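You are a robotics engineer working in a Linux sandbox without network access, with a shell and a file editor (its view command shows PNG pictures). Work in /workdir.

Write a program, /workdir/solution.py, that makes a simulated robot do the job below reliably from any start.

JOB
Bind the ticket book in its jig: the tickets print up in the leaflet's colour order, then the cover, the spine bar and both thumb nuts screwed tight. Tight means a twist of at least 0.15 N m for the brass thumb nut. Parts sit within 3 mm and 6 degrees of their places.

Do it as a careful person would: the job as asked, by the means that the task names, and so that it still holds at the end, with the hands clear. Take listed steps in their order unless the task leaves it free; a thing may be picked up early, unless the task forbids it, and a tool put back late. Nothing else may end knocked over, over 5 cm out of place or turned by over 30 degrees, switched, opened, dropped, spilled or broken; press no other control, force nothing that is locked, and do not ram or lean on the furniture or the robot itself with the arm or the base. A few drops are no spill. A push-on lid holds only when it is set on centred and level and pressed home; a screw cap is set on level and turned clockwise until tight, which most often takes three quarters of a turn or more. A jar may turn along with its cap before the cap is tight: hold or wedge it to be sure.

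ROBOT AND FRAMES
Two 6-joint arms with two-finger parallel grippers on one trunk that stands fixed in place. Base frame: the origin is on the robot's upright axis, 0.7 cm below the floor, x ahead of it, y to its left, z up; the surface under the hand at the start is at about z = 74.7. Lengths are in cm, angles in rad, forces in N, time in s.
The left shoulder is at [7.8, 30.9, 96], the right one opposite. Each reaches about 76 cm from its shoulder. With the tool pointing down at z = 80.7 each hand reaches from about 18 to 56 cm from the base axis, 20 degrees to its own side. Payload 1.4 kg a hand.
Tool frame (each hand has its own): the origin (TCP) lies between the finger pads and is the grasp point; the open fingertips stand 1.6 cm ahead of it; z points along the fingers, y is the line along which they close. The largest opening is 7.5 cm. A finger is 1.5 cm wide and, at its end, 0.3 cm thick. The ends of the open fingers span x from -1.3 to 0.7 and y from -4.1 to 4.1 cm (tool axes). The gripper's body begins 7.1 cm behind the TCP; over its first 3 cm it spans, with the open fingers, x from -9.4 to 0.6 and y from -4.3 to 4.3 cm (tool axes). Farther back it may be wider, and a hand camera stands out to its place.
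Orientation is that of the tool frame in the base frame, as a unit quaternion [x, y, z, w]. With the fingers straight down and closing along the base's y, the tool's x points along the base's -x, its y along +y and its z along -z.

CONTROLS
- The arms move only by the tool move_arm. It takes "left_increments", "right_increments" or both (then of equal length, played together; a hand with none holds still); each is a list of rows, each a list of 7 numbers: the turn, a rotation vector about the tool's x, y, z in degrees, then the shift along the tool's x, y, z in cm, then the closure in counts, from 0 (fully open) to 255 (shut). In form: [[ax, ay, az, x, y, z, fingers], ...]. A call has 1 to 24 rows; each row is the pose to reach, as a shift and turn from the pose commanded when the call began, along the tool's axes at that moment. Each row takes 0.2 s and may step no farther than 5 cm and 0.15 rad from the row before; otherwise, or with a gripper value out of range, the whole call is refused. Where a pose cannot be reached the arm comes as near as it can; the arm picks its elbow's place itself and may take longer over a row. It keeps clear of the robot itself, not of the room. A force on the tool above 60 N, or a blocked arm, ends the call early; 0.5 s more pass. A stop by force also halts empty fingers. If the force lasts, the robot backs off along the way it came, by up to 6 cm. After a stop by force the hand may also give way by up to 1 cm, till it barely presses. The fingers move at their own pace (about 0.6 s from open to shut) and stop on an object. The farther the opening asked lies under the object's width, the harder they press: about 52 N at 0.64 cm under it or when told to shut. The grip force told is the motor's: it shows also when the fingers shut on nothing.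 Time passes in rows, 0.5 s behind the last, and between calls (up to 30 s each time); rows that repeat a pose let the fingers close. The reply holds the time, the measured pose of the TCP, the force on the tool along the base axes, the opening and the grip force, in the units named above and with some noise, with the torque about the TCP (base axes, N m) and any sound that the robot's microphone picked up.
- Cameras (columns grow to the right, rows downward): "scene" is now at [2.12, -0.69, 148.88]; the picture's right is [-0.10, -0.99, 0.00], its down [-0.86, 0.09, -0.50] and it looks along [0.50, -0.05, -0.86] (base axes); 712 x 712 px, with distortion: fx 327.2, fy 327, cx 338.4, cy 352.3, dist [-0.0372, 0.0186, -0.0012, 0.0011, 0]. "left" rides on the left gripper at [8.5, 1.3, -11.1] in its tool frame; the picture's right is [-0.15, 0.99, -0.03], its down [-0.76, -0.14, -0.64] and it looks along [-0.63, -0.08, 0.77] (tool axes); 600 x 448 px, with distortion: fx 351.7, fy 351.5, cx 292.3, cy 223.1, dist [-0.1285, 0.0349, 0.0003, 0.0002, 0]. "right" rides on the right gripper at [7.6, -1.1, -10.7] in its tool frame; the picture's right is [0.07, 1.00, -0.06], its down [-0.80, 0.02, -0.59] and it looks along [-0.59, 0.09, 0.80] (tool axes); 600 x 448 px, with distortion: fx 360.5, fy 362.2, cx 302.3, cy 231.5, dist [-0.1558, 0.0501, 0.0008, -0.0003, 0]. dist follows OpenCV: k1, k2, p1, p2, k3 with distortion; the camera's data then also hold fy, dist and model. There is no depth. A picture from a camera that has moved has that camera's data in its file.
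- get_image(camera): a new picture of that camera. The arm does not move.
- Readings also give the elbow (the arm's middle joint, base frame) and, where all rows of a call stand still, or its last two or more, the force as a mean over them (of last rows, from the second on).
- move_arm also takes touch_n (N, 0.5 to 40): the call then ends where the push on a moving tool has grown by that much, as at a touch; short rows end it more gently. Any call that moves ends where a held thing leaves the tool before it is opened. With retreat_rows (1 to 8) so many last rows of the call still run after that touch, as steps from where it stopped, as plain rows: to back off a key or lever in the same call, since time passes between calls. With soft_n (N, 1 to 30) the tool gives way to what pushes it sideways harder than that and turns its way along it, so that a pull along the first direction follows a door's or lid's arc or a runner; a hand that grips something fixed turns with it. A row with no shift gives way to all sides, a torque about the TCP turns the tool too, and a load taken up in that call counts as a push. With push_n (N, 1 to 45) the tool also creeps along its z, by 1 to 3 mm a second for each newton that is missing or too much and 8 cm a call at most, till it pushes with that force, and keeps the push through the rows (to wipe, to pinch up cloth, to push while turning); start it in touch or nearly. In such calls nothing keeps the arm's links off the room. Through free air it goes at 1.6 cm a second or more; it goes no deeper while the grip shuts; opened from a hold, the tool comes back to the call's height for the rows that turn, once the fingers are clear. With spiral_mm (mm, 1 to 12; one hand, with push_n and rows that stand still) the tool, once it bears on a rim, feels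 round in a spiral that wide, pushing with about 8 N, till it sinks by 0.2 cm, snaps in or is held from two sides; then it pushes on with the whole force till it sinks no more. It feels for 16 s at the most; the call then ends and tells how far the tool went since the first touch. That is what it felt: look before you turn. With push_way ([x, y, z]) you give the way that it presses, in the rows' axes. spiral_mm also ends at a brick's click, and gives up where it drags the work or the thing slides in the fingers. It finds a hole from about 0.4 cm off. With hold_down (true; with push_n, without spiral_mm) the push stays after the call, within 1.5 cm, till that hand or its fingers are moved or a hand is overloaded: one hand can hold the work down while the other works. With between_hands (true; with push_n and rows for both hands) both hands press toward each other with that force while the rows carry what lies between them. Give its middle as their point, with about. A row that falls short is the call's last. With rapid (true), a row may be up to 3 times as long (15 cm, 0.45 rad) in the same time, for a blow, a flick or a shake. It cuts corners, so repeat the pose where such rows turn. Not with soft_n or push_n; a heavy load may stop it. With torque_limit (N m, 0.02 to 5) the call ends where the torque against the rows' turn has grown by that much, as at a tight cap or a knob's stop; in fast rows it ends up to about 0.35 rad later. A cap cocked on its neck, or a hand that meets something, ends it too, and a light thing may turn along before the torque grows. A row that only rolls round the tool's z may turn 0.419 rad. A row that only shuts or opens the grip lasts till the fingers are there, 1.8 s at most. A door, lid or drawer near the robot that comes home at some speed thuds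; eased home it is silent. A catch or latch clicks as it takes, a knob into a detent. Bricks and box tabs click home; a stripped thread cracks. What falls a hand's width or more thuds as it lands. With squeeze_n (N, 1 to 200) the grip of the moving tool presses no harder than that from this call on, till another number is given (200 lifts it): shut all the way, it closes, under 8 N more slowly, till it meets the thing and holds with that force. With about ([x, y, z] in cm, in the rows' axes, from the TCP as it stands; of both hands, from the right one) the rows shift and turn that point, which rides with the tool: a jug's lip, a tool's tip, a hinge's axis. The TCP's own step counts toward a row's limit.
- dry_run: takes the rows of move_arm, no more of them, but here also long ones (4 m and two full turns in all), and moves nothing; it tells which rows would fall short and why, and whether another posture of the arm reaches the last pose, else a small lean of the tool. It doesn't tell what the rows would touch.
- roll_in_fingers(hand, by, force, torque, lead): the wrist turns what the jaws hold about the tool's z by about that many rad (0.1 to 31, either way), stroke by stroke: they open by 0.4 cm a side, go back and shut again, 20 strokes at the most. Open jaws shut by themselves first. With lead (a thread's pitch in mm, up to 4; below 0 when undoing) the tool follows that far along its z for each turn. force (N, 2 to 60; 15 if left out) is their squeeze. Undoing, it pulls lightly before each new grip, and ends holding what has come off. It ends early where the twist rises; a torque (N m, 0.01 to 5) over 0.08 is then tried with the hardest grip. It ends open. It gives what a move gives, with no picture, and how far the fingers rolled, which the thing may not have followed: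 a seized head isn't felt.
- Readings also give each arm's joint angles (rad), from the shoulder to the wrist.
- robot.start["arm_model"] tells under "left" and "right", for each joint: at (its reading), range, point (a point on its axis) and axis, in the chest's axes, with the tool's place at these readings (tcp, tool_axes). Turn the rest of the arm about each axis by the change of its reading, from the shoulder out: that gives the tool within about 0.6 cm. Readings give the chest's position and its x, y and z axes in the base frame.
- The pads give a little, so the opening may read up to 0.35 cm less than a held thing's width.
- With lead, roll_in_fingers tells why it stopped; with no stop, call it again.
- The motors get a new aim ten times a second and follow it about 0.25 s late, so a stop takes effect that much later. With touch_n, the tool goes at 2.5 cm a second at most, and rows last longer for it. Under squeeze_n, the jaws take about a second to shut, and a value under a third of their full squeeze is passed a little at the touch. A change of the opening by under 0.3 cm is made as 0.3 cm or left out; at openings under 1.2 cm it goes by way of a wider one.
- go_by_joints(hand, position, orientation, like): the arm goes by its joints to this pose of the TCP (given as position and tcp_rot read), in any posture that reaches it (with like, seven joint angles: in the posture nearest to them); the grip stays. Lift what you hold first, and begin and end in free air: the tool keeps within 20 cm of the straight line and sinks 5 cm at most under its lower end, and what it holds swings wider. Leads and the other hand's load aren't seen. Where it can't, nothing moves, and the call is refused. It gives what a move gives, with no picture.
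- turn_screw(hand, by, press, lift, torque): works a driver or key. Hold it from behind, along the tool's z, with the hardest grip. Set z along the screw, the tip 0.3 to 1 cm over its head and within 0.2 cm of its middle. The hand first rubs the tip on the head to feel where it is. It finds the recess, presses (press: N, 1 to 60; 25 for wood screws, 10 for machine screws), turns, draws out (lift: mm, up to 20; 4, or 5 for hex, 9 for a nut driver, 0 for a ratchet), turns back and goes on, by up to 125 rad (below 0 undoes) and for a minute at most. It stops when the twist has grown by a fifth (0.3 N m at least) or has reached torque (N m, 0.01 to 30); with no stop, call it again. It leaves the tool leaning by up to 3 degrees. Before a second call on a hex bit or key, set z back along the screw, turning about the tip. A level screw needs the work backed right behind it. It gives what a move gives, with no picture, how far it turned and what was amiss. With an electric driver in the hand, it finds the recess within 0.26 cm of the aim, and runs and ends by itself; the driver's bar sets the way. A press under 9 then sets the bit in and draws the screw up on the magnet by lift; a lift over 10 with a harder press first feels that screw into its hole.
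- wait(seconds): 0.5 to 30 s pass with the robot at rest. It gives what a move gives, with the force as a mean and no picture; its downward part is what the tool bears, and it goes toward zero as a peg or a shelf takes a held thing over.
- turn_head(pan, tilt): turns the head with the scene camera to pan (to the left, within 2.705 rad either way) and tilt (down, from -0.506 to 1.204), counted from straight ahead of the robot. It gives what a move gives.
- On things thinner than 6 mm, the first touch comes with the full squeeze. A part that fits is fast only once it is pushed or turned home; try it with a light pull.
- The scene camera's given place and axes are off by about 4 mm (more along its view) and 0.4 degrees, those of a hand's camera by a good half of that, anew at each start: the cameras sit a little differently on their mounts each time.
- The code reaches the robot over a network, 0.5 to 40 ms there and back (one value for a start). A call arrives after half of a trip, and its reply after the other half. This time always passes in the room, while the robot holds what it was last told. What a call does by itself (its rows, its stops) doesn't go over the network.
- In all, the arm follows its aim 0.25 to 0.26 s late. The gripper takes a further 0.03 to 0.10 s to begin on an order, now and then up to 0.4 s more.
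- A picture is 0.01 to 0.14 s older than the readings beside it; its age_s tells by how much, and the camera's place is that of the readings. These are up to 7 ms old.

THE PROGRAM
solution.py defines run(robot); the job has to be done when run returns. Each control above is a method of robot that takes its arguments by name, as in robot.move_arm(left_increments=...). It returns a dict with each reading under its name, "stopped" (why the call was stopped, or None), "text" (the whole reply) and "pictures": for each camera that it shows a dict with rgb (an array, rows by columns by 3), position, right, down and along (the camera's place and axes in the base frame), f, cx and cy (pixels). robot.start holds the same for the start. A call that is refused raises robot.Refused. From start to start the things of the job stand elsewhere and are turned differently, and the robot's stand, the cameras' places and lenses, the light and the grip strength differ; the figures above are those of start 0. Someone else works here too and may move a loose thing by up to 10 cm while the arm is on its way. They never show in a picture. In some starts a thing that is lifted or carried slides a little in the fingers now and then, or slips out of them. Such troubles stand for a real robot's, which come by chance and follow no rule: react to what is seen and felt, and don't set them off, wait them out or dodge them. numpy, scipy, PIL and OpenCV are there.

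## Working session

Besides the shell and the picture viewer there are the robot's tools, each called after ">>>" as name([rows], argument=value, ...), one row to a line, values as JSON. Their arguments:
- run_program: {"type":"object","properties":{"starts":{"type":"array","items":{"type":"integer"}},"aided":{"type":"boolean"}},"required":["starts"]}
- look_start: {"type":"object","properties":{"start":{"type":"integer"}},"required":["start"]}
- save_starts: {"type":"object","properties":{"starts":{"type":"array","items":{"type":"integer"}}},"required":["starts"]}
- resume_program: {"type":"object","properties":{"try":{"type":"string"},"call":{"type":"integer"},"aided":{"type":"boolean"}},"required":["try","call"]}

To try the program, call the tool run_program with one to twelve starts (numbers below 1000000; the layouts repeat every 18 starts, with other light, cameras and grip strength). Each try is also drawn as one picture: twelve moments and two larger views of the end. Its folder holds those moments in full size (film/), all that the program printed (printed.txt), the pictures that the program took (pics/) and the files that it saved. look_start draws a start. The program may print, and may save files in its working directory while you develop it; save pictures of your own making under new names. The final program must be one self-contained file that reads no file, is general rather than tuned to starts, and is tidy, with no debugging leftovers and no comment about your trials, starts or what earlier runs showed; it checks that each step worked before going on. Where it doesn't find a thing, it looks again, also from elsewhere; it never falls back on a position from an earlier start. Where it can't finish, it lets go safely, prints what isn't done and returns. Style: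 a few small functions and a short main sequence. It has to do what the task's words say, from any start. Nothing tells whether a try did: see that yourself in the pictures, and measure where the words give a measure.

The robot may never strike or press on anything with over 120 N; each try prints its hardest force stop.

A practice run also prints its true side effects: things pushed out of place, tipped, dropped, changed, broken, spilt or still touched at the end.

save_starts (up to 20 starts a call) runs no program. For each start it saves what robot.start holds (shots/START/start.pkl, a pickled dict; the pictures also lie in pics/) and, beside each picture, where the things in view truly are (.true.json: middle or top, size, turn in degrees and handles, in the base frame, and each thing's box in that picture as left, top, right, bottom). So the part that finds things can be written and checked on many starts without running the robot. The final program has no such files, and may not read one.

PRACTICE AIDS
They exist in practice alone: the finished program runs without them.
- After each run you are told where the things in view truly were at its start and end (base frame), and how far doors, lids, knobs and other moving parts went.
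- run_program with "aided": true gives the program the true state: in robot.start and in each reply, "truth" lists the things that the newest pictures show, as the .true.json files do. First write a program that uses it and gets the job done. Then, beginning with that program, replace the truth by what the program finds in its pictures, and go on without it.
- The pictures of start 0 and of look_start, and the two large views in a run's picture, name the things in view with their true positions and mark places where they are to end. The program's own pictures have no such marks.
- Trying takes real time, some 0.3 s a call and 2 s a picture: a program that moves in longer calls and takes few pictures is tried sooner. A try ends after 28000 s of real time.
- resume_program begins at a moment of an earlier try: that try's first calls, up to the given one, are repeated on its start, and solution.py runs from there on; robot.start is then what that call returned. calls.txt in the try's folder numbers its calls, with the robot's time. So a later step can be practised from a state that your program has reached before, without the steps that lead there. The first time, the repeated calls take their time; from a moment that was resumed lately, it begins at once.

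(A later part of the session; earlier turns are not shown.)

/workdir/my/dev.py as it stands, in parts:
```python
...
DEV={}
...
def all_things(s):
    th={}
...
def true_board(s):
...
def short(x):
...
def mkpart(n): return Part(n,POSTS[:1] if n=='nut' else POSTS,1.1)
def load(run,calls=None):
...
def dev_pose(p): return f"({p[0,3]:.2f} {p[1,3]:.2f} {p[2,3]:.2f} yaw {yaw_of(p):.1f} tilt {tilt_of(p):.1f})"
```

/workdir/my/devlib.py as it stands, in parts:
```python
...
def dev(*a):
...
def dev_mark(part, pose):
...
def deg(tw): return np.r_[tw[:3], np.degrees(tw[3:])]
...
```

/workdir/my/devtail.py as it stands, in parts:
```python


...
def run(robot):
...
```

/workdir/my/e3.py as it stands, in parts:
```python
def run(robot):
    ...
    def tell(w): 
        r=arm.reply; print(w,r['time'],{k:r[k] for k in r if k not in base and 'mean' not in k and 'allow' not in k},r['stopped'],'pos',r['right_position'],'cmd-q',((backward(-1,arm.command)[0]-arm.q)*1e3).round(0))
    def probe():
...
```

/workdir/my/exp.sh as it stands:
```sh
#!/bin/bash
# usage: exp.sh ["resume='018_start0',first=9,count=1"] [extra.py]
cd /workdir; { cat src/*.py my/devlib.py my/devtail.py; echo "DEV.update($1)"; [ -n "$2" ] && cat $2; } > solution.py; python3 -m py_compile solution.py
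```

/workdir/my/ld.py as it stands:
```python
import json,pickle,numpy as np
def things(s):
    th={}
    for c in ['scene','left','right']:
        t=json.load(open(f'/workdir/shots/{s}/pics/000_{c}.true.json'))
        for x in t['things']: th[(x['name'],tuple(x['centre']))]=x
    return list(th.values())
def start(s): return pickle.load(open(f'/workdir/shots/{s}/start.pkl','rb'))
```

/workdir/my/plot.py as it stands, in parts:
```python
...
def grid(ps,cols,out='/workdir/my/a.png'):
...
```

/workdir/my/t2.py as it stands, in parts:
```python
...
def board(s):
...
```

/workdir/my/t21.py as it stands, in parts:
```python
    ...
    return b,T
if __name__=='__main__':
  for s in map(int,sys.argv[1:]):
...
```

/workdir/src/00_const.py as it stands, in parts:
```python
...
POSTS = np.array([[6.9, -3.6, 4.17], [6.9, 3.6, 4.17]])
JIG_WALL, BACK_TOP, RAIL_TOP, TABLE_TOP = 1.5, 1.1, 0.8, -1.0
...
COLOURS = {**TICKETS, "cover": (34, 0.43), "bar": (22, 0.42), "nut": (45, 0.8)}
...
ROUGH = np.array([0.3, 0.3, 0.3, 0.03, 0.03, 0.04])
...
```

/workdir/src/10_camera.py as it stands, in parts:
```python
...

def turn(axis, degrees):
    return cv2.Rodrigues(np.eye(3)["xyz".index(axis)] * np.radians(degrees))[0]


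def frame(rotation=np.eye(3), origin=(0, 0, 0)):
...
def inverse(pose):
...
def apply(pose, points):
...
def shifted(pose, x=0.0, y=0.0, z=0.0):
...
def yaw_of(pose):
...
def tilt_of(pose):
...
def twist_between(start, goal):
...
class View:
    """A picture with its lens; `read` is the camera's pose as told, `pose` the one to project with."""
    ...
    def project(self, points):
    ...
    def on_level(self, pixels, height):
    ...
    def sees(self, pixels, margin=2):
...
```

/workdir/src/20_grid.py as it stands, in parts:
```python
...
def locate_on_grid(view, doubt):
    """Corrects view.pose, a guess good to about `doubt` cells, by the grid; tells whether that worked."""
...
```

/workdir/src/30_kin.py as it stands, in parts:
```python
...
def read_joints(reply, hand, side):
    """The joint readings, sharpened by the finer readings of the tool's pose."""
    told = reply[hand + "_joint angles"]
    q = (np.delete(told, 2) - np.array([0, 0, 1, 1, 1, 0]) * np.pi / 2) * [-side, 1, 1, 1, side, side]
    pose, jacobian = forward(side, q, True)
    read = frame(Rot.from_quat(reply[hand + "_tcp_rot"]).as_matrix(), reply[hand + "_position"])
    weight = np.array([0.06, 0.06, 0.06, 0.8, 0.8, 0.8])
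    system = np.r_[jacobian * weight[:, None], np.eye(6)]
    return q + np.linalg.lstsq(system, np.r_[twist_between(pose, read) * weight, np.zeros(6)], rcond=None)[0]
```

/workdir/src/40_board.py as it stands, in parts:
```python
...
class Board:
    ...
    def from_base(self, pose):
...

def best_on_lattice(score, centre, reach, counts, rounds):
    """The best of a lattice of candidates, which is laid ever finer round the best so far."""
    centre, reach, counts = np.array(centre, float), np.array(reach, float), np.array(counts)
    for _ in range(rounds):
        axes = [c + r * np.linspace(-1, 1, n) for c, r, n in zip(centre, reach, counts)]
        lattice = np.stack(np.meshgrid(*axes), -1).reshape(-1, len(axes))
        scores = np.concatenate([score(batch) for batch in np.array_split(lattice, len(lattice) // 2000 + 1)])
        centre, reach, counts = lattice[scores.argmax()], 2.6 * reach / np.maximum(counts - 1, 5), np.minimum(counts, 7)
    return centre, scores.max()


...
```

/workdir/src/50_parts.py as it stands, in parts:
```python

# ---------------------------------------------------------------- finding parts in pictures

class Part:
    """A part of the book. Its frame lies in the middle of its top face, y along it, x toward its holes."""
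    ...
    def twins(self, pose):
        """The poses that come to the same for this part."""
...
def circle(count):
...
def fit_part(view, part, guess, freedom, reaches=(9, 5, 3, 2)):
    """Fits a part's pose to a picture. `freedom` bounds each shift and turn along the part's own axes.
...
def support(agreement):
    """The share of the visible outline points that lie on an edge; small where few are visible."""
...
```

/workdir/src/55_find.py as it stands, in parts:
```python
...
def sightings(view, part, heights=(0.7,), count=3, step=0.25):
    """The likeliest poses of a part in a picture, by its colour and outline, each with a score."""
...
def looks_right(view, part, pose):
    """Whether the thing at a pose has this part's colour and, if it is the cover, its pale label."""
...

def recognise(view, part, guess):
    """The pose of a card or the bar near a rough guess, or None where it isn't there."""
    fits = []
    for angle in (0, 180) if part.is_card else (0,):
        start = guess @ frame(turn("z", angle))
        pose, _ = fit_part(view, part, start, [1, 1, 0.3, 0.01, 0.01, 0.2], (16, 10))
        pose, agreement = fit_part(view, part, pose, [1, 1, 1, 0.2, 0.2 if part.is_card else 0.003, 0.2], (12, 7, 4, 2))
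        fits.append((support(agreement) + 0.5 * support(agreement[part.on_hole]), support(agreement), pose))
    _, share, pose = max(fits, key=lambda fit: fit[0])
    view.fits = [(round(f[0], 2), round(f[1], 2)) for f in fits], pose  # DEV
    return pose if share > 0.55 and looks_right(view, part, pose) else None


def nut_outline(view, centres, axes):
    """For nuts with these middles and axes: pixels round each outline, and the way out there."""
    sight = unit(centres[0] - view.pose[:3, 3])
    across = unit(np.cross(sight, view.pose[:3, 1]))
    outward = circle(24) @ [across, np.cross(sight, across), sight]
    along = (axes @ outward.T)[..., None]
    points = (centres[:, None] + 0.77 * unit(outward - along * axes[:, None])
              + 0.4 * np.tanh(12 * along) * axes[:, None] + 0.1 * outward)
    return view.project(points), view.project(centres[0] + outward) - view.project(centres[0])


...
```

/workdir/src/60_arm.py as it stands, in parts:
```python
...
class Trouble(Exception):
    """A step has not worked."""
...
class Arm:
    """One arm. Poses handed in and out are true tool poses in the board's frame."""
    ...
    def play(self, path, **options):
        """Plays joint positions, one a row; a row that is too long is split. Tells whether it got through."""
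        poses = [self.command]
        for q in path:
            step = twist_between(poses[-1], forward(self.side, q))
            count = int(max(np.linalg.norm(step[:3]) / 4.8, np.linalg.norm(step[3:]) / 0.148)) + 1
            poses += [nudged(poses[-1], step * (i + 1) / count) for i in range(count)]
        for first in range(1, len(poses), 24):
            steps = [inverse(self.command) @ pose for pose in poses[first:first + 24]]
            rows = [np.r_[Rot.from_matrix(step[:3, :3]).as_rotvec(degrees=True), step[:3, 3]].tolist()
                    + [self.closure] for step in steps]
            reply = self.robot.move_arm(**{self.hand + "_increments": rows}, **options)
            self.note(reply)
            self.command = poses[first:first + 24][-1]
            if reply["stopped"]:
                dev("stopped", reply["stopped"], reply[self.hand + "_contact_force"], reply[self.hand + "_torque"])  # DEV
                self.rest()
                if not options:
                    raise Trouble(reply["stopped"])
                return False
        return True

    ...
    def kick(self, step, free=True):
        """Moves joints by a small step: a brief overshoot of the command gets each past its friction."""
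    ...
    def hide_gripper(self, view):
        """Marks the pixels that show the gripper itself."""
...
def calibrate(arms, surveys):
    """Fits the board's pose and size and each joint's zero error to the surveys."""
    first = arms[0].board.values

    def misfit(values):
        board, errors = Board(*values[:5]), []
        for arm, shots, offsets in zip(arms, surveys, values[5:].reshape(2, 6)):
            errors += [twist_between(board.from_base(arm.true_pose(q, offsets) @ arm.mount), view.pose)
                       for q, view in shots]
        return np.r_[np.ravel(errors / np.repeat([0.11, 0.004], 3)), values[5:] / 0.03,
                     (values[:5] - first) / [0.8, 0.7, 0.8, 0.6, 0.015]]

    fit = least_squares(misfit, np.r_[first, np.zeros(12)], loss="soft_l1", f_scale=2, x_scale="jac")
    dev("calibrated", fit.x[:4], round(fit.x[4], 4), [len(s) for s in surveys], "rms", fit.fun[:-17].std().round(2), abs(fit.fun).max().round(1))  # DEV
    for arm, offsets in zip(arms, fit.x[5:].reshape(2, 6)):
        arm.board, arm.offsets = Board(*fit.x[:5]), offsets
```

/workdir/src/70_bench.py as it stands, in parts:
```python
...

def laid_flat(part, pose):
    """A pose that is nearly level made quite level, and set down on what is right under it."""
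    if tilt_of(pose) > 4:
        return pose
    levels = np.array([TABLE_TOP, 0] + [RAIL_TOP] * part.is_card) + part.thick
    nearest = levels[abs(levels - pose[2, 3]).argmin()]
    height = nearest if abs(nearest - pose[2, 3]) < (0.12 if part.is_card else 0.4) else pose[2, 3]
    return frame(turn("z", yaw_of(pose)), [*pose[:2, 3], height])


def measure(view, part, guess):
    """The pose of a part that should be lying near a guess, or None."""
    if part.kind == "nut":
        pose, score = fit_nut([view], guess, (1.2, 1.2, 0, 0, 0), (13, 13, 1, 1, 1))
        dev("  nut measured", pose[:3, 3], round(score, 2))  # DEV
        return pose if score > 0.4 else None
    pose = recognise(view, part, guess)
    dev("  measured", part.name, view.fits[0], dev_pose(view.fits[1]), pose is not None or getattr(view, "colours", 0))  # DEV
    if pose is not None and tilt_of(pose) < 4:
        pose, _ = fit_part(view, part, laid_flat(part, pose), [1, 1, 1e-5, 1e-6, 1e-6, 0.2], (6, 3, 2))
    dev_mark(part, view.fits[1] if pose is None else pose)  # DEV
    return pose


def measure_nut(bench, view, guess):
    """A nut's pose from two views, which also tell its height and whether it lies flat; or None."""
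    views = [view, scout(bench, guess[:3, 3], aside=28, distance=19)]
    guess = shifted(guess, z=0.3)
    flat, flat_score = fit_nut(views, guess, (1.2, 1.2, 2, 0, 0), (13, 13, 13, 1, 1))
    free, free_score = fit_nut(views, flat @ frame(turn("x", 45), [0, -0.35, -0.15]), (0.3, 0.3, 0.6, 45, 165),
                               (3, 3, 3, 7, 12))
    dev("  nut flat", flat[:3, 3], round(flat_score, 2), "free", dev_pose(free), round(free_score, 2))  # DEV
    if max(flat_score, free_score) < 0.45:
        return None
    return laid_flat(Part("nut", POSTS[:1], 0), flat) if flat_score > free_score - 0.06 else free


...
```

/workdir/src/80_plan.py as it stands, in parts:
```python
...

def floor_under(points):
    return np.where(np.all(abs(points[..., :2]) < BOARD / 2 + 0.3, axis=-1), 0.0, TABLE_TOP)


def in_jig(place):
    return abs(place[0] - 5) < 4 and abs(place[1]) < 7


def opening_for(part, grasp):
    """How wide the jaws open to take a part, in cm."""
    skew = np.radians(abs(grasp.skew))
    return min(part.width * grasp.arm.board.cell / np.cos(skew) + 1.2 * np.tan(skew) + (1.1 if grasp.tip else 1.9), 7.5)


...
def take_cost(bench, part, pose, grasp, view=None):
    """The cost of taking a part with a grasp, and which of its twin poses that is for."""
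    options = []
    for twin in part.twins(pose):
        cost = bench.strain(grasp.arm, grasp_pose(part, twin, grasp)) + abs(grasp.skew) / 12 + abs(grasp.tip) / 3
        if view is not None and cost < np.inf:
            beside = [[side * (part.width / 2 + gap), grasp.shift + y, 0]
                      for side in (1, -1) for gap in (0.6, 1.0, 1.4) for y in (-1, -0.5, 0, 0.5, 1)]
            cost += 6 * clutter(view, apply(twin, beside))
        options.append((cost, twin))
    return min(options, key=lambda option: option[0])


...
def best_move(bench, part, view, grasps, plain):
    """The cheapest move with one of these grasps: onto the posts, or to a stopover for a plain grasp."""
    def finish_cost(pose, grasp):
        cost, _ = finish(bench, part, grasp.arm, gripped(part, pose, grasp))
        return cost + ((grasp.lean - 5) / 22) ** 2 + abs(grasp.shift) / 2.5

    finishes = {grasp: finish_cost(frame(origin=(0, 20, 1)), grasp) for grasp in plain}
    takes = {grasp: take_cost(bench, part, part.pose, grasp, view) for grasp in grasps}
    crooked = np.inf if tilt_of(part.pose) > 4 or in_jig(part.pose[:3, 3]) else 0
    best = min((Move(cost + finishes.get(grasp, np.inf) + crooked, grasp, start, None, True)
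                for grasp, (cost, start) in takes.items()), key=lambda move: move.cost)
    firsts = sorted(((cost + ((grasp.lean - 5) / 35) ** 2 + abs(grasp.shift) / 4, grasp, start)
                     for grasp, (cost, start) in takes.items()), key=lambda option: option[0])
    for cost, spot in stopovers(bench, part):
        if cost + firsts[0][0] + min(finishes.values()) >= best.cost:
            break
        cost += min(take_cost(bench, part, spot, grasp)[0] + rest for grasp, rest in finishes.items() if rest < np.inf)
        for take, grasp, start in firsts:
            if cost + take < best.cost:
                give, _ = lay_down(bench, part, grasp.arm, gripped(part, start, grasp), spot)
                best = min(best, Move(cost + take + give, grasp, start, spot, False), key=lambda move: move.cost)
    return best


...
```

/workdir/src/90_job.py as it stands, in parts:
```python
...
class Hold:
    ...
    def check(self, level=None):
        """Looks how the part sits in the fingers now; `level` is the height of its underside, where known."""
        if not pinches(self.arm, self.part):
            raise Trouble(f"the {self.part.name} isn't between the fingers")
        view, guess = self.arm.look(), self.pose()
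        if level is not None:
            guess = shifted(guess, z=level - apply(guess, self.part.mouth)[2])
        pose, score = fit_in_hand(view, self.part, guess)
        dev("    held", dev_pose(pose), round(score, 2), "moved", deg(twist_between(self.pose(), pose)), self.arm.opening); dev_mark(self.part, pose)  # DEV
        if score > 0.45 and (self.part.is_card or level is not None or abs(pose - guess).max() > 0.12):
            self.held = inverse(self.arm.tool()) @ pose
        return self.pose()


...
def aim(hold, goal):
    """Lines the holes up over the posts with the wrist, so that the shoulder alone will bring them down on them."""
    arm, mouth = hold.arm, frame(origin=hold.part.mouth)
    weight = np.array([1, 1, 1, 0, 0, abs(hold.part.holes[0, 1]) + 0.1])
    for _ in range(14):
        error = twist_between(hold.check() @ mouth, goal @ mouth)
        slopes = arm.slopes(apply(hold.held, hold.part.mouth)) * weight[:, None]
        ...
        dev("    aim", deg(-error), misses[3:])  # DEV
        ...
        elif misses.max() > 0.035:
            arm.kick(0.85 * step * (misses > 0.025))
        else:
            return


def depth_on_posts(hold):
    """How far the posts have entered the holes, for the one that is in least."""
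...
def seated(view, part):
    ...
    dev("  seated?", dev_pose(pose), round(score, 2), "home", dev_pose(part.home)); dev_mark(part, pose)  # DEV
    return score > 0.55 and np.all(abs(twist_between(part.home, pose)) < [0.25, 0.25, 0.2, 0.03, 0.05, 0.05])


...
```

```bash
cd /workdir/my; grep -l 008_ *.py; cat t13.py | head -40; python3 -c "
import pickle
L=pickle.load(open('/workdir/runs/008_start0/log.pkl','rb'))
for r in L[:2]+L[-1:]: print(type(r), r.keys() if isinstance(r,dict) else [type(x) for x in r])
"
```

```text
t11.py
t12.py
t22.py
t7.py
t8.py
from dev import *
def room(side,B,pose):
    q,reach=backward(side,B.to_base(pose)); return min(reach-0.3,20*np.min(q-JOINT_RANGE[0]),20*np.min(JOINT_RANGE[1]-q))
for s in range(18):
    B=true_board(s)
    if B is None: print(s,'no board'); continue
    out=f'{s:2d} jig {B.to_base(frame(origin=(5,0,0)))[:3,3]} yaw {B.values[3]:.0f} '
    for X in (5,6.9):
      for side in (1,-1):
        best=[]
        for yaw in (90,-90):
            for lean in range(-30,31,5):
                for tilt in range(0,31,2):
                    G=frame(turn('y',-tilt),(6.9,0,4.6))@hand_pose((X-6.9,0,0),yaw,lean)@frame(origin=(0,0,-1.0))
                    if room(side,B,G)>0.3: best.append((tilt/4+(lean/15)**2,yaw,lean,tilt))
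        out+=f' {"LR"[side<0]}{min(best)[1:] if best else None}'
      out+=' |'
    print(out)
    th=all_things(s)
    for x in th:
        if 'leaflet' in x['name'] and 'ticket' in x['name']:
            P=B.from_base(frame(turn('z',x['yaw']+90),x['centre'])); print('      leaflet',P[:3,3],round(np.degrees(np.arctan2(P[1,0],P[0,0]))),x['size'],end=' ')
    print([ (short(x),tuple(B.from_base(frame(origin=x['centre']))[:2,3].round(0).astype(int).tolist()),x['tilt']) for x in th if short(x) in('nut','bar')])
<class 'dict'> dict_keys(['tag', 'hand', 'cmd', 'q', 'F', 'T', 't', 'w'])
<class 'dict'> dict_keys(['tag', 'hand', 'cmd', 'q', 'F', 'T', 't', 'w'])
<class 'dict'> dict_keys(['tag', 'hand', 'cmd', 'q', 'F', 'T', 't', 'w', 'pic', 'truth'])
```

```bash
cd /workdir/my; cat t11.py; echo ------; cat t12.py
```

```text
from dev import *
s=0
L=pickle.load(open(f'../runs/008_start{s}/log.pkl','rb')); tb=true_board(s); V=[]
for l in L:
    if l['tag']!='cal': continue
    v=View(l['pic']); v.pose=tb.from_base(v.read); v.free[330:]=False
    if locate_on_grid(v,2): v.free[165:]=False; V.append(v)
ims=[]
for x in all_things(s):
    n=x['name'].split(); n=n[0] if 'gift' in n else n[-1]
    if n not in('pink','yellow','cover','bar','green','purple'): continue
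    P=tb.from_base(frame(turn('z',x['yaw']+90),x['centre'])); P[2,3]={'bar':.8,'cover':1.05}.get(n,1.0)
    k=56; a,b=np.meshgrid(np.arange(3.5,-3.5,-1/k),np.arange(7,-7,-1/k),indexing='ij'); G=apply(P,np.stack([a,b,0*a],-1))
    v=max(V,key=lambda v:v.sees(v.project(G[::20,::20])).mean()*3+unit(v.pose[:3,3]-P[:3,3])[2])
    im=cv2.remap(v.rgb,v.project(G).astype('f4'),None,cv2.INTER_CUBIC)
    for i in range(-3,4):
        for j in range(-6,7): cv2.circle(im,(int((7-j)*k),int((3.5-i)*k)),1,(255,0,0),-1)
    print(n,apply(inverse(P),v.pose[:3,3])); ims.append(im[...,::-1])
grid(ims,2)
------
from dev import *
RES={}
for s in (0,2,7):
  L=pickle.load(open(f'../runs/008_start{s}/log.pkl','rb')); tb=true_board(s); V=[]
  for l in L:
    if l['tag']!='cal': continue
    v=View(l['pic']); v.pose=tb.from_base(v.read); v.free[330:]=False
    if locate_on_grid(v,2): v.free[165:,:240]=False; v.free[150:,360:]=False; V.append(v)
  for x in all_things(s):
    n=short(x)
    if n not in COLOURS: continue
    part=mkpart(n)
    P=tb.from_base(frame(turn('z',x['yaw']+90),x['centre'])); P[2,3]={'bar':.8,'cover':1.05}.get(n,1.0)
    o=[];o6=[]
    for v in V:
        if v.sees(v.project(apply(P,part.rim))).mean()<.97 or np.linalg.norm(v.pose[:3,3]-P[:3,3])>36: continue
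        t=time.time(); Q,ag=fit_part(v,part,P,[1,1,1e-4,1e-5,1e-5,.2]); t=time.time()-t
        o.append([*twist_between(P,Q)[[0,1,5]],support(ag),v.fit['bias']])
        if n not in('bar','nut'): RES.setdefault(part.kind,[]).append(v.fit['error']*np.linalg.norm(v.pose[:3,3]-P[:3,3])/360)
        Q6,ag=fit_part(v,part,Q,[1,1,1,.1,.1,.2],(3,2)); o6.append(twist_between(Q,Q6)*[1,1,1,57,57,57])
    if len(o)>1 and (s==0 or n in SIZES): print(s,n,len(o),f'{t:.2f}',np.mean(o,0),np.round(np.std(o,0)[:3],3),'6dof',np.mean(o6,0)[2],np.std(o6,0))
for k,r in RES.items():
    part=mkpart('red' if k=='ticket' else k); r=np.median(r,0)
    for d in ([1,0],[-1,0],[0,1],[0,-1]):
        m=(part.outward[:,:2]@d>.8); print(k,d,round(r[m&~part.on_hole].mean(),3),round(r[m&part.on_hole].mean(),3))
```

```bash
cd /workdir/my; cat > t22.py <<'EOF'
from dev import *
import dev as D
D.dev=lambda *a: None; D.dev_mark=lambda *a: None
def views008():
  if os.path.exists('v008.pkl'): raw=pickle.load(open('v008.pkl','rb'))
  else:
    raw=[]
    for s in (0,2,7):
      L=pickle.load(open(f'../runs/008_start{s}/log.pkl','rb')); tb=true_board(s)
      for l in L:
        if l['tag']!='cal': continue
        v=View(l['pic']); a=Arm.__new__(Arm); st=start(s); h=l['hand']; a.opening=7.5
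        a.mount=inverse(frame(Rot.from_quat(st[h+'_tcp_rot']).as_matrix(),st[h+'_position']))@View(st['pictures'][h]).read
        a.hide_gripper(v); v.free=cv2.erode(v.free.astype('u1'),np.ones((13,13)))>0; v.pose=tb.from_base(v.read)
        if locate_on_grid(v,2): raw.append((s,l['pic'],v.pose,v.free,v.board_colour))
    pickle.dump(raw,open('v008.pkl','wb'))
  for s,pic,pose,free,col in raw:
    v=View(pic); v.pose,v.free,v.board_colour,v.s=pose,free,col,s; yield v
def truths(s):
    tb=true_board(s)
    for x in all_things(s):
        n=short(x)
        if n in COLOURS:
            P=tb.from_base(frame(turn('z',x['yaw']+90),x['centre'])); P[2,3]={'bar':.8,'cover':1.05}.get(n,1.0); yield n,P
if __name__=='__main__':
  TT={s:list(truths(s)) for s in (0,2,7)}; bad=[]; tot=0; errs={}
  for i,v in enumerate(views008()):
    for n,P in TT[v.s]:
        p=mkpart(n)
        if n=='nut' or v.sees(v.project(apply(P,p.rim))).mean()<.85 or np.linalg.norm(v.pose[:3,3]-P[:3,3])>30: continue
        tot+=1; S=sightings(v,p,(0.7,),2); Q=None
        for sc,g in S:
            Q=measure(v,p,g)
            if Q is not None: break
        if Q is not None: Q=min(p.twins(Q),key=lambda t:abs(t-P).max()); errs.setdefault(p.kind,[]).append([*deg(twist_between(P,Q)),max(f[1] for f in v.fits),sc])
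        if Q is None or abs(twist_between(P,Q)/ROUGH).max()>1:
            print(i,v.s,n,[round(float(s),2) for s,_ in S],Q is not None and deg(twist_between(P,Q)),np.array(v.fits[0]).ravel(),np.array(getattr(v,'colours',0)).ravel())
            im=v.rgb[...,::-1].copy()
            for x,y in v.project(apply(v.fits[1],p.rim)): cv2.circle(im,(int(x),int(y)),1,(255,255,0),-1)
            cv2.putText(im,f'{i} {n}',(5,20),0,.7,(0,255,0),2); bad.append(im)
  print(len(bad),'bad of',tot)
  for k,e in errs.items(): print(k,len(e),np.median(e,0),np.std(e,0),np.min(e,0)[-2:])
  if bad: grid(bad[:9],3)
EOF
time python3 t22.py
```

```text
Traceback (most recent call last):
  File "/workdir/my/t22.py", line 35, in <module>
    if Q is not None: Q=min(p.twins(Q),key=lambda t:abs(t-P).max()); errs.setdefault(p.kind,[]).append([*deg(twist_between(P,Q)),max(f[1] for f in v.fits),sc])
                                                                                                         ^^^
NameError: name 'deg' is not defined. Did you mean: 'dev'?

real	0m7.727s
user	0m13.671s
sys	0m0.476s
```

```bash
cd /workdir/my; echo 'def deg(tw): return np.r_[tw[:3], np.degrees(tw[3:])]
def dev_mark(*a): pass' >> dev.py; time python3 t22.py
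```

```text
Traceback (most recent call last):
  File "/workdir/my/t22.py", line 35, in <module>
    if Q is not None: Q=min(p.twins(Q),key=lambda t:abs(t-P).max()); errs.setdefault(p.kind,[]).append([*deg(twist_between(P,Q)),max(f[1] for f in v.fits),sc])
                                                                                                                                 ~~~^^^^^^^^^^^^^^^^^^^^^^
  File "/workdir/my/t22.py", line 35, in <genexpr>
    if Q is not None: Q=min(p.twins(Q),key=lambda t:abs(t-P).max()); errs.setdefault(p.kind,[]).append([*deg(twist_between(P,Q)),max(f[1] for f in v.fits),sc])
                                                                                                                                     ~^^^
IndexError: list index out of range

real	0m0.927s
user	0m0.976s
sys	0m0.122s
```

```bash
cd /workdir/my; sed -i 's/for f in v.fits),sc/for f in v.fits[0]),sc/' t22.py; time python3 t22.py
```

```text
19 0 bar [0.9, 0.61] [-0.07 -0.36 -0.47 -0.    0.   -0.1 ] [1.5 1. ] [22.81  0.4  -0.3  -1.19  0.13 -0.22]
24 0 yellow [0.98, 0.61] [-0.04 -0.02 -0.23  0.52  8.49 -1.04] [1.42 0.92 1.12 0.82] [54.15  0.9   0.19 54.18  0.86  0.16]
2 bad of 48
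bar 7 [-0.06 -0.01 -0.   -0.    0.   -0.2   1.    0.93] [0.06 0.14 0.16 0.   0.   0.23 0.   0.04] [1.   0.87]
ticket 35 [ 0.03 -0.02  0.    0.   -0.   -0.23  1.    0.93] [0.05 0.04 0.04 0.09 1.41 0.36 0.01 0.12] [0.92 0.3 ]
cover 6 [ 0.05 -0.05  0.   -0.   -0.   -0.06  1.    0.68] [0.03 0.05 0.   0.   0.   0.32 0.01 0.03] [0.97 0.65]
real	0m19.121s
user	0m18.764s
sys	0m0.294s
```

```bash
cd /workdir/my; python3 - <<'EOF'
from t22 import *
v=list(views008())[24]; P=dict(truths(0))['yellow']; c=v.project(P[:3,3]).astype(int)
p=mkpart('yellow'); Q=measure(v,p,sightings(v,p)[0][1])
im=cv2.resize(v.rgb[...,::-1],None,fx=4,fy=4,interpolation=cv2.INTER_CUBIC)
for x,y in v.fit['found']: cv2.circle(im,(int(x*4+2),int(y*4+2)),2,(255,0,0),-1)
x,y=c*4; cv2.imwrite('m.png',im[max(y-350,0):y+350,max(x-500,0):x+500])
EOF
```

```text
(no output)
```

View /workdir/my/m.png

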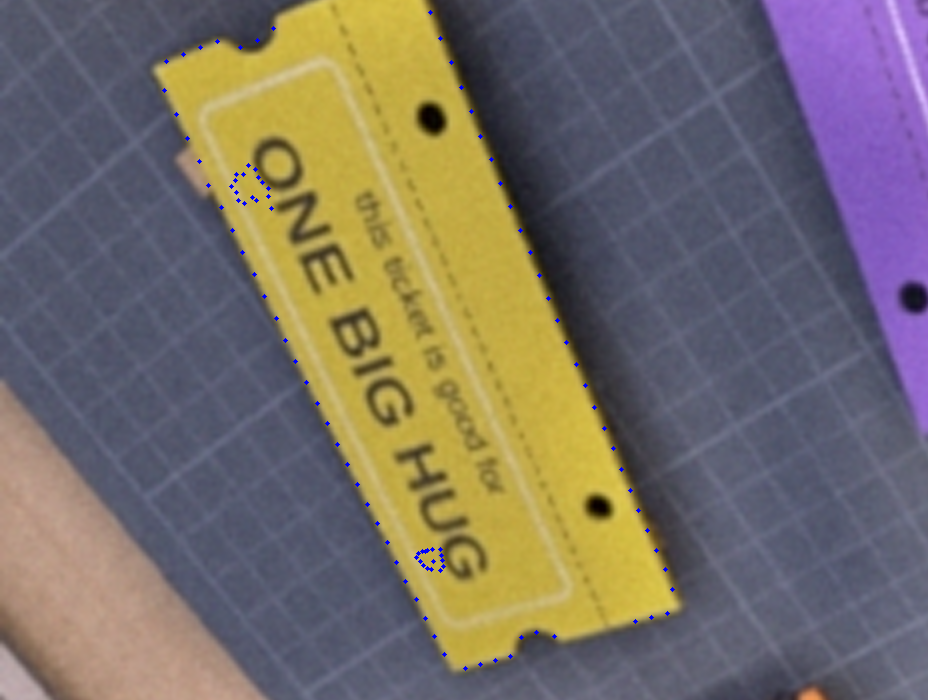

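```bash
cd /workdir/my; python3 - <<'EOF'
p='/workdir/src/55_find.py'; s=open(p).read()
old=s[s.index("def recognise"):s.index("def nut_outline")]
new='''def recognise(view, part, guess):
    """The pose of a card or the bar near a rough guess, or None; lying flat on something, if it may be."""
    def fit(start, freedom, reaches, bonus):
        pose, agreement = fit_part(view, part, start, freedom, reaches)
        return support(agreement) + 0.5 * support(agreement[part.on_hole]) + bonus, pose

    levels = [floor_under(guess[:3, 3])] + [RAIL_TOP] * part.is_card + [part.level] * in_jig(guess[:3, 3])
    places = [view.on_level(view.project(guess[:3, 3]), level + part.thick)[0] for level in levels]
    fits = [fit(frame(turn("z", yaw_of(guess) + half), place), FLAT, (16, 10, 6, 3, 2), 0.1)
            for place in places for half in (0, 180)[:1 + part.is_card]]
    fits += [fit(start, [1, 1, 1, 0.2, 0.2 if part.is_card else 0.003, 0.2], reaches, 0)
             for start in (max(fits, key=first)[1], guess, guess @ frame(turn("z", 180)))
             for reaches in ((8, 4, 2), (26, 18, 12, 7, 4, 2))]
    score, pose = max(fits, key=first)
    view.fits = np.array([f[0] for f in fits]), pose  # DEV
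    return pose if score > 0.95 and looks_right(view, part, pose) else None


'''
s=s.replace(old,new); open(p,'w').write(s)

p='/workdir/src/70_bench.py'; s=open(p).read()
old=s[s.index("def laid_flat"):s.index("def measure(")]
s=s.replace(old,'')
s=s.replace('''    if pose is not None and tilt_of(pose) < 4:
        pose, _ = fit_part(view, part, laid_flat(part, pose), [1, 1, 1e-5, 1e-6, 1e-6, 0.2], (6, 3, 2))
''','')
s=s.replace('''    return laid_flat(Part("nut", POSTS[:1], 0), flat) if flat_score > free_score - 0.06 else free
''','''    sunk = floor_under(flat[:3, 3]) + 1 - flat[2, 3]
    return shifted(flat, z=sunk * (abs(sunk) < 0.4)) if flat_score > free_score - 0.06 else free
''')
open(p,'w').write(s)

p='/workdir/src/80_plan.py'; s=open(p).read()
old=s[s.index("def floor_under"):s.index("def opening_for")]
s=s.replace(old,'').replace("key=lambda option: option[0]","key=first").replace("key=lambda move: move.cost","key=first")
open(p,'w').write(s)
p='/workdir/src/40_board.py'; s=open(p).read()
s=s.replace("def best_on_lattice",old.replace("return abs(place[0] - 5) < 4 and abs(place[1]) < 7","return bool(abs(place[0] - 5) < 4 and abs(place[1]) < 7)")+"def best_on_lattice"); open(p,'w').write(s)
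p='/workdir/src/10_camera.py'; s=open(p).read()
s=s.replace("def turn(axis",'''def first(items):
    return items[0]


def turn(axis'''); open(p,'w').write(s)
p='/workdir/src/60_arm.py'; s=open(p).read()
s=s.replace("for first in range(1, len(poses), 24)","for begin in range(1, len(poses), 24)").replace("poses[first:first + 24]","poses[begin:begin + 24]")
s=s.replace("first = arms[0].board.values","guess = arms[0].board.values").replace("(values[:5] - first)","(values[:5] - guess)").replace("np.r_[first, np","np.r_[guess, np")
open(p,'w').write(s)
p='/workdir/src/00_const.py'; s=open(p).read()
s=s.replace("ROUGH = ","FLAT = [1, 1, 1e-5, 1e-6, 1e-6, 0.2]\nROUGH = "); open(p,'w').write(s)
EOF
sed -i 's/max(f\[1\] for f in v.fits\[0\])/max(v.fits[0])/' t22.py; time python3 t22.py
cat > t23.py <<'EOF'
from dev import *
V=load('018_start0'); 
for name,c0,c1 in (('red',51,61),('orange',80,151)):
    p=mkpart(name); H=None
    for v in V:
        if not c0<=v.r['call']<=c1: continue
        if H is None: H=inverse(v.r['tool'])@v.r['marks'][0][1]; print(H)
        G=v.r['tool']@H
        out=[]
        for reaches in ((6, 3, 2), (18, 12, 7, 4, 2), (40, 28, 18, 12, 7, 4, 2)):
            P,ag=fit_part(v,p,G,[.3,1,.5,.2,.1,.1],reaches); out.append(f'{support(ag):.2f} {deg(twist_between(G,P))}')
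        print(v.r['call'],*out)
EOF
python3 t23.py
```

```text
0 bad of 48
bar 7 [ 0.05  0.04 -0.    0.   -0.   -0.2   1.6   0.93] [0.06 0.03 0.   0.   0.   0.23 0.   0.04] [1.6  0.87]
ticket 35 [ 0.03 -0.02  0.    0.   -0.   -0.22  1.6   0.93] [0.05 0.04 0.   0.   0.   0.33 0.01 0.12] [1.58 0.3 ]
cover 6 [ 0.05 -0.05  0.   -0.   -0.   -0.06  1.6   0.68] [0.03 0.05 0.   0.   0.   0.32 0.03 0.03] [1.53 0.65]
[[ 0.01 -1.    0.09 -0.23]
 [-1.   -0.01 -0.01  0.01]
 [ 0.01 -0.09 -1.    0.93]
 [ 0.    0.    0.    1.  ]]
51 1.00 [0. 0. 0. 0. 0. 0.] 1.00 [0. 0. 0. 0. 0. 0.] 1.00 [0. 0. 0. 0. 0. 0.]
54 0.98 [ 0.   -0.   -0.02 -0.24 -0.03 -0.04] 0.98 [ 0.   -0.   -0.02 -0.24 -0.04 -0.04] 0.98 [ 0.   -0.   -0.02 -0.24 -0.04 -0.04]
57 0.88 [ 0.01 -0.    0.03 -0.07 -0.67 -0.03] 0.86 [ 0.   -0.    0.04 -0.07 -0.78 -0.04] 0.86 [ 0.   -0.    0.04 -0.07 -0.78 -0.04]
59 0.86 [ 0.   -0.    0.03 -0.08 -0.79 -0.  ] 0.83 [ 0.   -0.    0.03 -0.07 -0.72 -0.  ] 0.86 [ 0.   -0.    0.03 -0.07 -0.83 -0.01]
61 0.86 [ 0.   -0.    0.04 -0.11 -0.83 -0.03] 0.86 [ 0.   -0.01  0.04 -0.09 -0.82 -0.02] 0.87 [ 0.   -0.    0.04 -0.08 -0.79 -0.04]
[[-0.    0.95 -0.33 -0.07]
 [ 1.    0.    0.01  0.  ]
 [ 0.01 -0.33 -0.95  1.06]
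 [ 0.    0.    0.    1.  ]]
80 1.00 [-0. -0.  0. -0.  0.  0.] 1.00 [-0. -0.  0. -0.  0.  0.] 1.00 [-0. -0.  0. -0.  0.  0.]
83 0.86 [-0.01  0.08  0.02  0.2  -1.28  0.05] 0.82 [-0.01  0.09  0.02  0.23 -1.46  0.06] 0.82 [-0.01  0.09  0.02  0.23 -1.48  0.06]
88 0.91 [ 0.    0.03  0.02 -2.42 -0.48  0.39] 0.91 [ 0.    0.03  0.02 -2.42 -0.48  0.39] 0.91 [ 0.    0.03  0.02 -2.42 -0.48  0.39]
93 0.85 [ 0.    0.01  0.   -2.51 -0.12  0.28] 0.84 [ 0.    0.02  0.   -2.52 -0.35  0.28] 0.84 [ 0.    0.02  0.   -2.52 -0.26  0.29]
98 0.80 [-0.    0.01  0.11 -5.04 -2.55  0.42] 0.80 [-0.    0.01  0.11 -5.06 -2.56  0.43] 0.80 [-0.    0.01  0.11 -5.05 -2.56  0.44]
103 0.78 [ 0.    0.01  0.11 -5.06 -2.44  0.4 ] 0.76 [ 0.    0.01  0.11 -5.03 -2.59  0.41] 0.78 [ 0.    0.01  0.12 -5.04 -2.48  0.4 ]
108 0.76 [ 0.01  0.    0.12 -5.07 -2.47  0.58] 0.78 [ 0.01 -0.    0.12 -5.14 -2.32  0.6 ] 0.77 [ 0.01 -0.    0.12 -5.1  -2.33  0.59]
113 0.85 [-0.    0.02  0.11 -4.99 -2.56  0.27] 0.86 [-0.    0.02  0.11 -4.99 -2.58  0.27] 0.86 [-0.    0.02  0.11 -4.98 -2.63  0.27]
118 0.80 [ 0.    0.01  0.11 -5.03 -2.6   0.49] 0.74 [ 0.   -0.    0.11 -5.04 -2.36  0.51] 0.77 [ 0.    0.    0.1  -5.05 -2.46  0.52]
123 0.83 [ 0.    0.    0.11 -5.04 -2.42  0.47] 0.82 [ 0.    0.    0.11 -5.04 -2.45  0.48] 0.82 [ 0.    0.    0.11 -5.04 -2.37  0.48]
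128 0.78 [ 0.01  0.    0.12 -5.03 -2.41  0.54] 0.79 [ 0.   -0.    0.11 -5.04 -2.36  0.52] 0.63 [ 0.   -0.62 -0.11 -3.38 -0.6   0.61]
131 0.82 [-0.    0.02  0.12 -5.07 -2.26  0.16] 0.82 [-0.    0.02  0.12 -5.06 -2.32  0.15] 0.82 [-0.    0.02  0.12 -5.06 -2.32  0.15]
136 0.85 [-0.    0.02  0.11 -5.05 -2.55  0.29] 0.86 [-0.    0.02  0.11 -5.05 -2.55  0.29] 0.86 [-0.    0.01  0.11 -5.06 -2.52  0.3 ]
141 0.78 [ 0.01  0.01  0.11 -5.   -2.45  0.7 ] 0.80 [ 0.01 -0.01  0.1  -5.02 -2.16  0.7 ] 0.80 [ 0.01 -0.01  0.1  -5.01 -2.23  0.73]
146 0.83 [ 0.01  0.02  0.12 -5.01 -2.56  0.55] 0.79 [ 0.01  0.    0.11 -5.04 -2.33  0.58] 0.79 [ 0.01  0.    0.11 -5.04 -2.33  0.58]
151 0.81 [ 0.01 -0.02  0.1  -5.14 -2.09  0.6 ] 0.79 [ 0.01 -0.02  0.1  -5.17 -2.    0.61] 0.82 [ 0.01 -0.02  0.1  -5.11 -2.19  0.59]
real	0m25.962s
user	0m25.364s
sys	0m0.353s
```

```bash
cd /workdir/my; python3 - <<'EOF'
p='/workdir/src/90_job.py'; s=open(p).read()
s=s.replace('''        if score > 0.45 and (self.part.is_card or level is not None or abs(pose - guess).max() > 0.12):
''','''        slid = abs(apply(pose, self.part.holes) - apply(guess, self.part.holes)).max() > 0.12
        if score > 0.5 and (slid or level is not None):
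''')
s=s.replace('''    for reaches in ((6, 3, 2), (18, 12, 7, 4, 2), (40, 28, 18, 12, 7, 4, 2)):
        pose, agreement = fit_part(view, part, guess, freedom, reaches)
        if support(agreement) > 0.8:
            break
    return pose, support(agreement)
''','''    fits = [fit_part(view, part, guess, freedom, (40, 28, 18, 11, 6, 3, 2)[skip:]) for skip in (4, 2, 0)]
    return max(((pose, support(agreement)) for pose, agreement in fits), key=lambda fit: fit[1])
''')
s=s.replace('''            arm.kick(0.85 * step * (misses > 0.025))
        else:
            return
''','''            arm.kick(0.85 * step * (misses > 0.025))
        else:
            break
    if misses.max() > 0.25:
        raise Trouble(f"the {hold.part.name} can't be lined up with the posts")
''')
s=s.replace('''    return score > 0.55 and np.all(''','''    return score > 0.55 and looks_right(view, part, pose) and np.all(''')
s=s.replace('''        dev("    held", dev_pose(pose), round(score, 2), "moved", deg(twist_between(self.pose(), pose)), self.arm.opening); dev_mark(self.part, pose)  # DEV
''','''        if level is not None or score < 0.7 or abs(apply(pose, self.part.holes) - apply(guess, self.part.holes)).max() > 0.12: dev("    held", dev_pose(pose), round(score, 2), "moved", deg(twist_between(self.pose(), pose)), self.arm.opening)  # DEV
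        dev_mark(self.part, pose)  # DEV
''')
open(p,'w').write(s)
p='/workdir/src/70_bench.py'; s=open(p).read()
s=s.replace('''    dev("  measured", part.name, view.fits[0],''','''    if pose is None or view.fits[0].max() < 1.5: dev("  measured", part.name, view.fits[0],''')
open(p,'w').write(s)
EOF
./exp.sh "count=9"
```

```text
(no output)
```

>>> run_program(starts=[0])

```text
start 0: the program ran to its end; ended at 448 s after 415 calls; force stops 0; side effects: the hand isn't clear of tbook spine; picture: runs/019_start0/film.png
truly, at the start (base frame, cm): red gift ticket middle [34.9, -36.6, 76.4], turned 72.0 degrees; orange gift ticket middle [44.8, 21.0, 76.4], turned 87.0 degrees; yellow gift ticket middle [44.7, 7.4, 76.4], turned 78.0 degrees; green gift ticket middle [46.4, -22.2, 76.4], turned -84.0 degrees; blue gift ticket middle [33.7, 20.9, 76.4], turned -103.0 degrees; purple gift ticket middle [34.5, 7.6, 76.4], turned -100.0 degrees; pink gift ticket middle [34.6, -21.9, 76.4], turned -86.0 degrees; ticket book cover middle [46.4, -36.2, 76.4], turned -114.0 degrees; spine bar middle [31.4, -4.8, 76.0], turned 36.0 degrees; brass thumb nut middle [27.6, -29.9, 76.1], turned 155.0 degrees; brass thumb nut middle [25.7, 14.0, 76.1], turned 69.0 degrees; grey project board middle [38.6, -7.5, 75.8], turned -89.0 degrees; ticket book back middle [43.2, -7.4, 77.9], turned -89.0 degrees; pack of backing boards middle [51.1, 63.6, 75.5], turned -11.0 degrees; ticket book leaflet middle [67.4, -7.3, 87.9], turned -91.0 degrees
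truly, at the end (base frame, cm): red gift ticket middle [43.2, -7.4, 76.6], turned -89.0 degrees; orange gift ticket middle [43.1, -7.4, 76.8], turned -89.0 degrees; yellow gift ticket middle [43.2, -7.4, 77.0], turned -89.0 degrees; green gift ticket middle [43.2, -7.4, 77.2], turned -89.0 degrees; blue gift ticket middle [43.2, -7.5, 77.3], turned -89.0 degrees; purple gift ticket middle [43.1, -7.5, 77.5], turned -89.0 degrees; pink gift ticket middle [43.1, -7.5, 77.7], turned -89.0 degrees; ticket book cover middle [43.2, -7.4, 77.9], turned -89.0 degrees; spine bar middle [44.9, -7.5, 78.4], turned 91.0 degrees; brass thumb nut middle [27.6, -29.9, 76.1], turned 155.0 degrees; brass thumb nut middle [25.7, 14.0, 76.1], turned 69.0 degrees; ticket book back middle [43.2, -7.4, 77.9], turned -89.0 degrees; grey project board middle [38.6, -7.5, 75.8], turned -89.0 degrees; ticket book leaflet middle [67.4, -7.3, 87.9], turned -91.0 degrees
```

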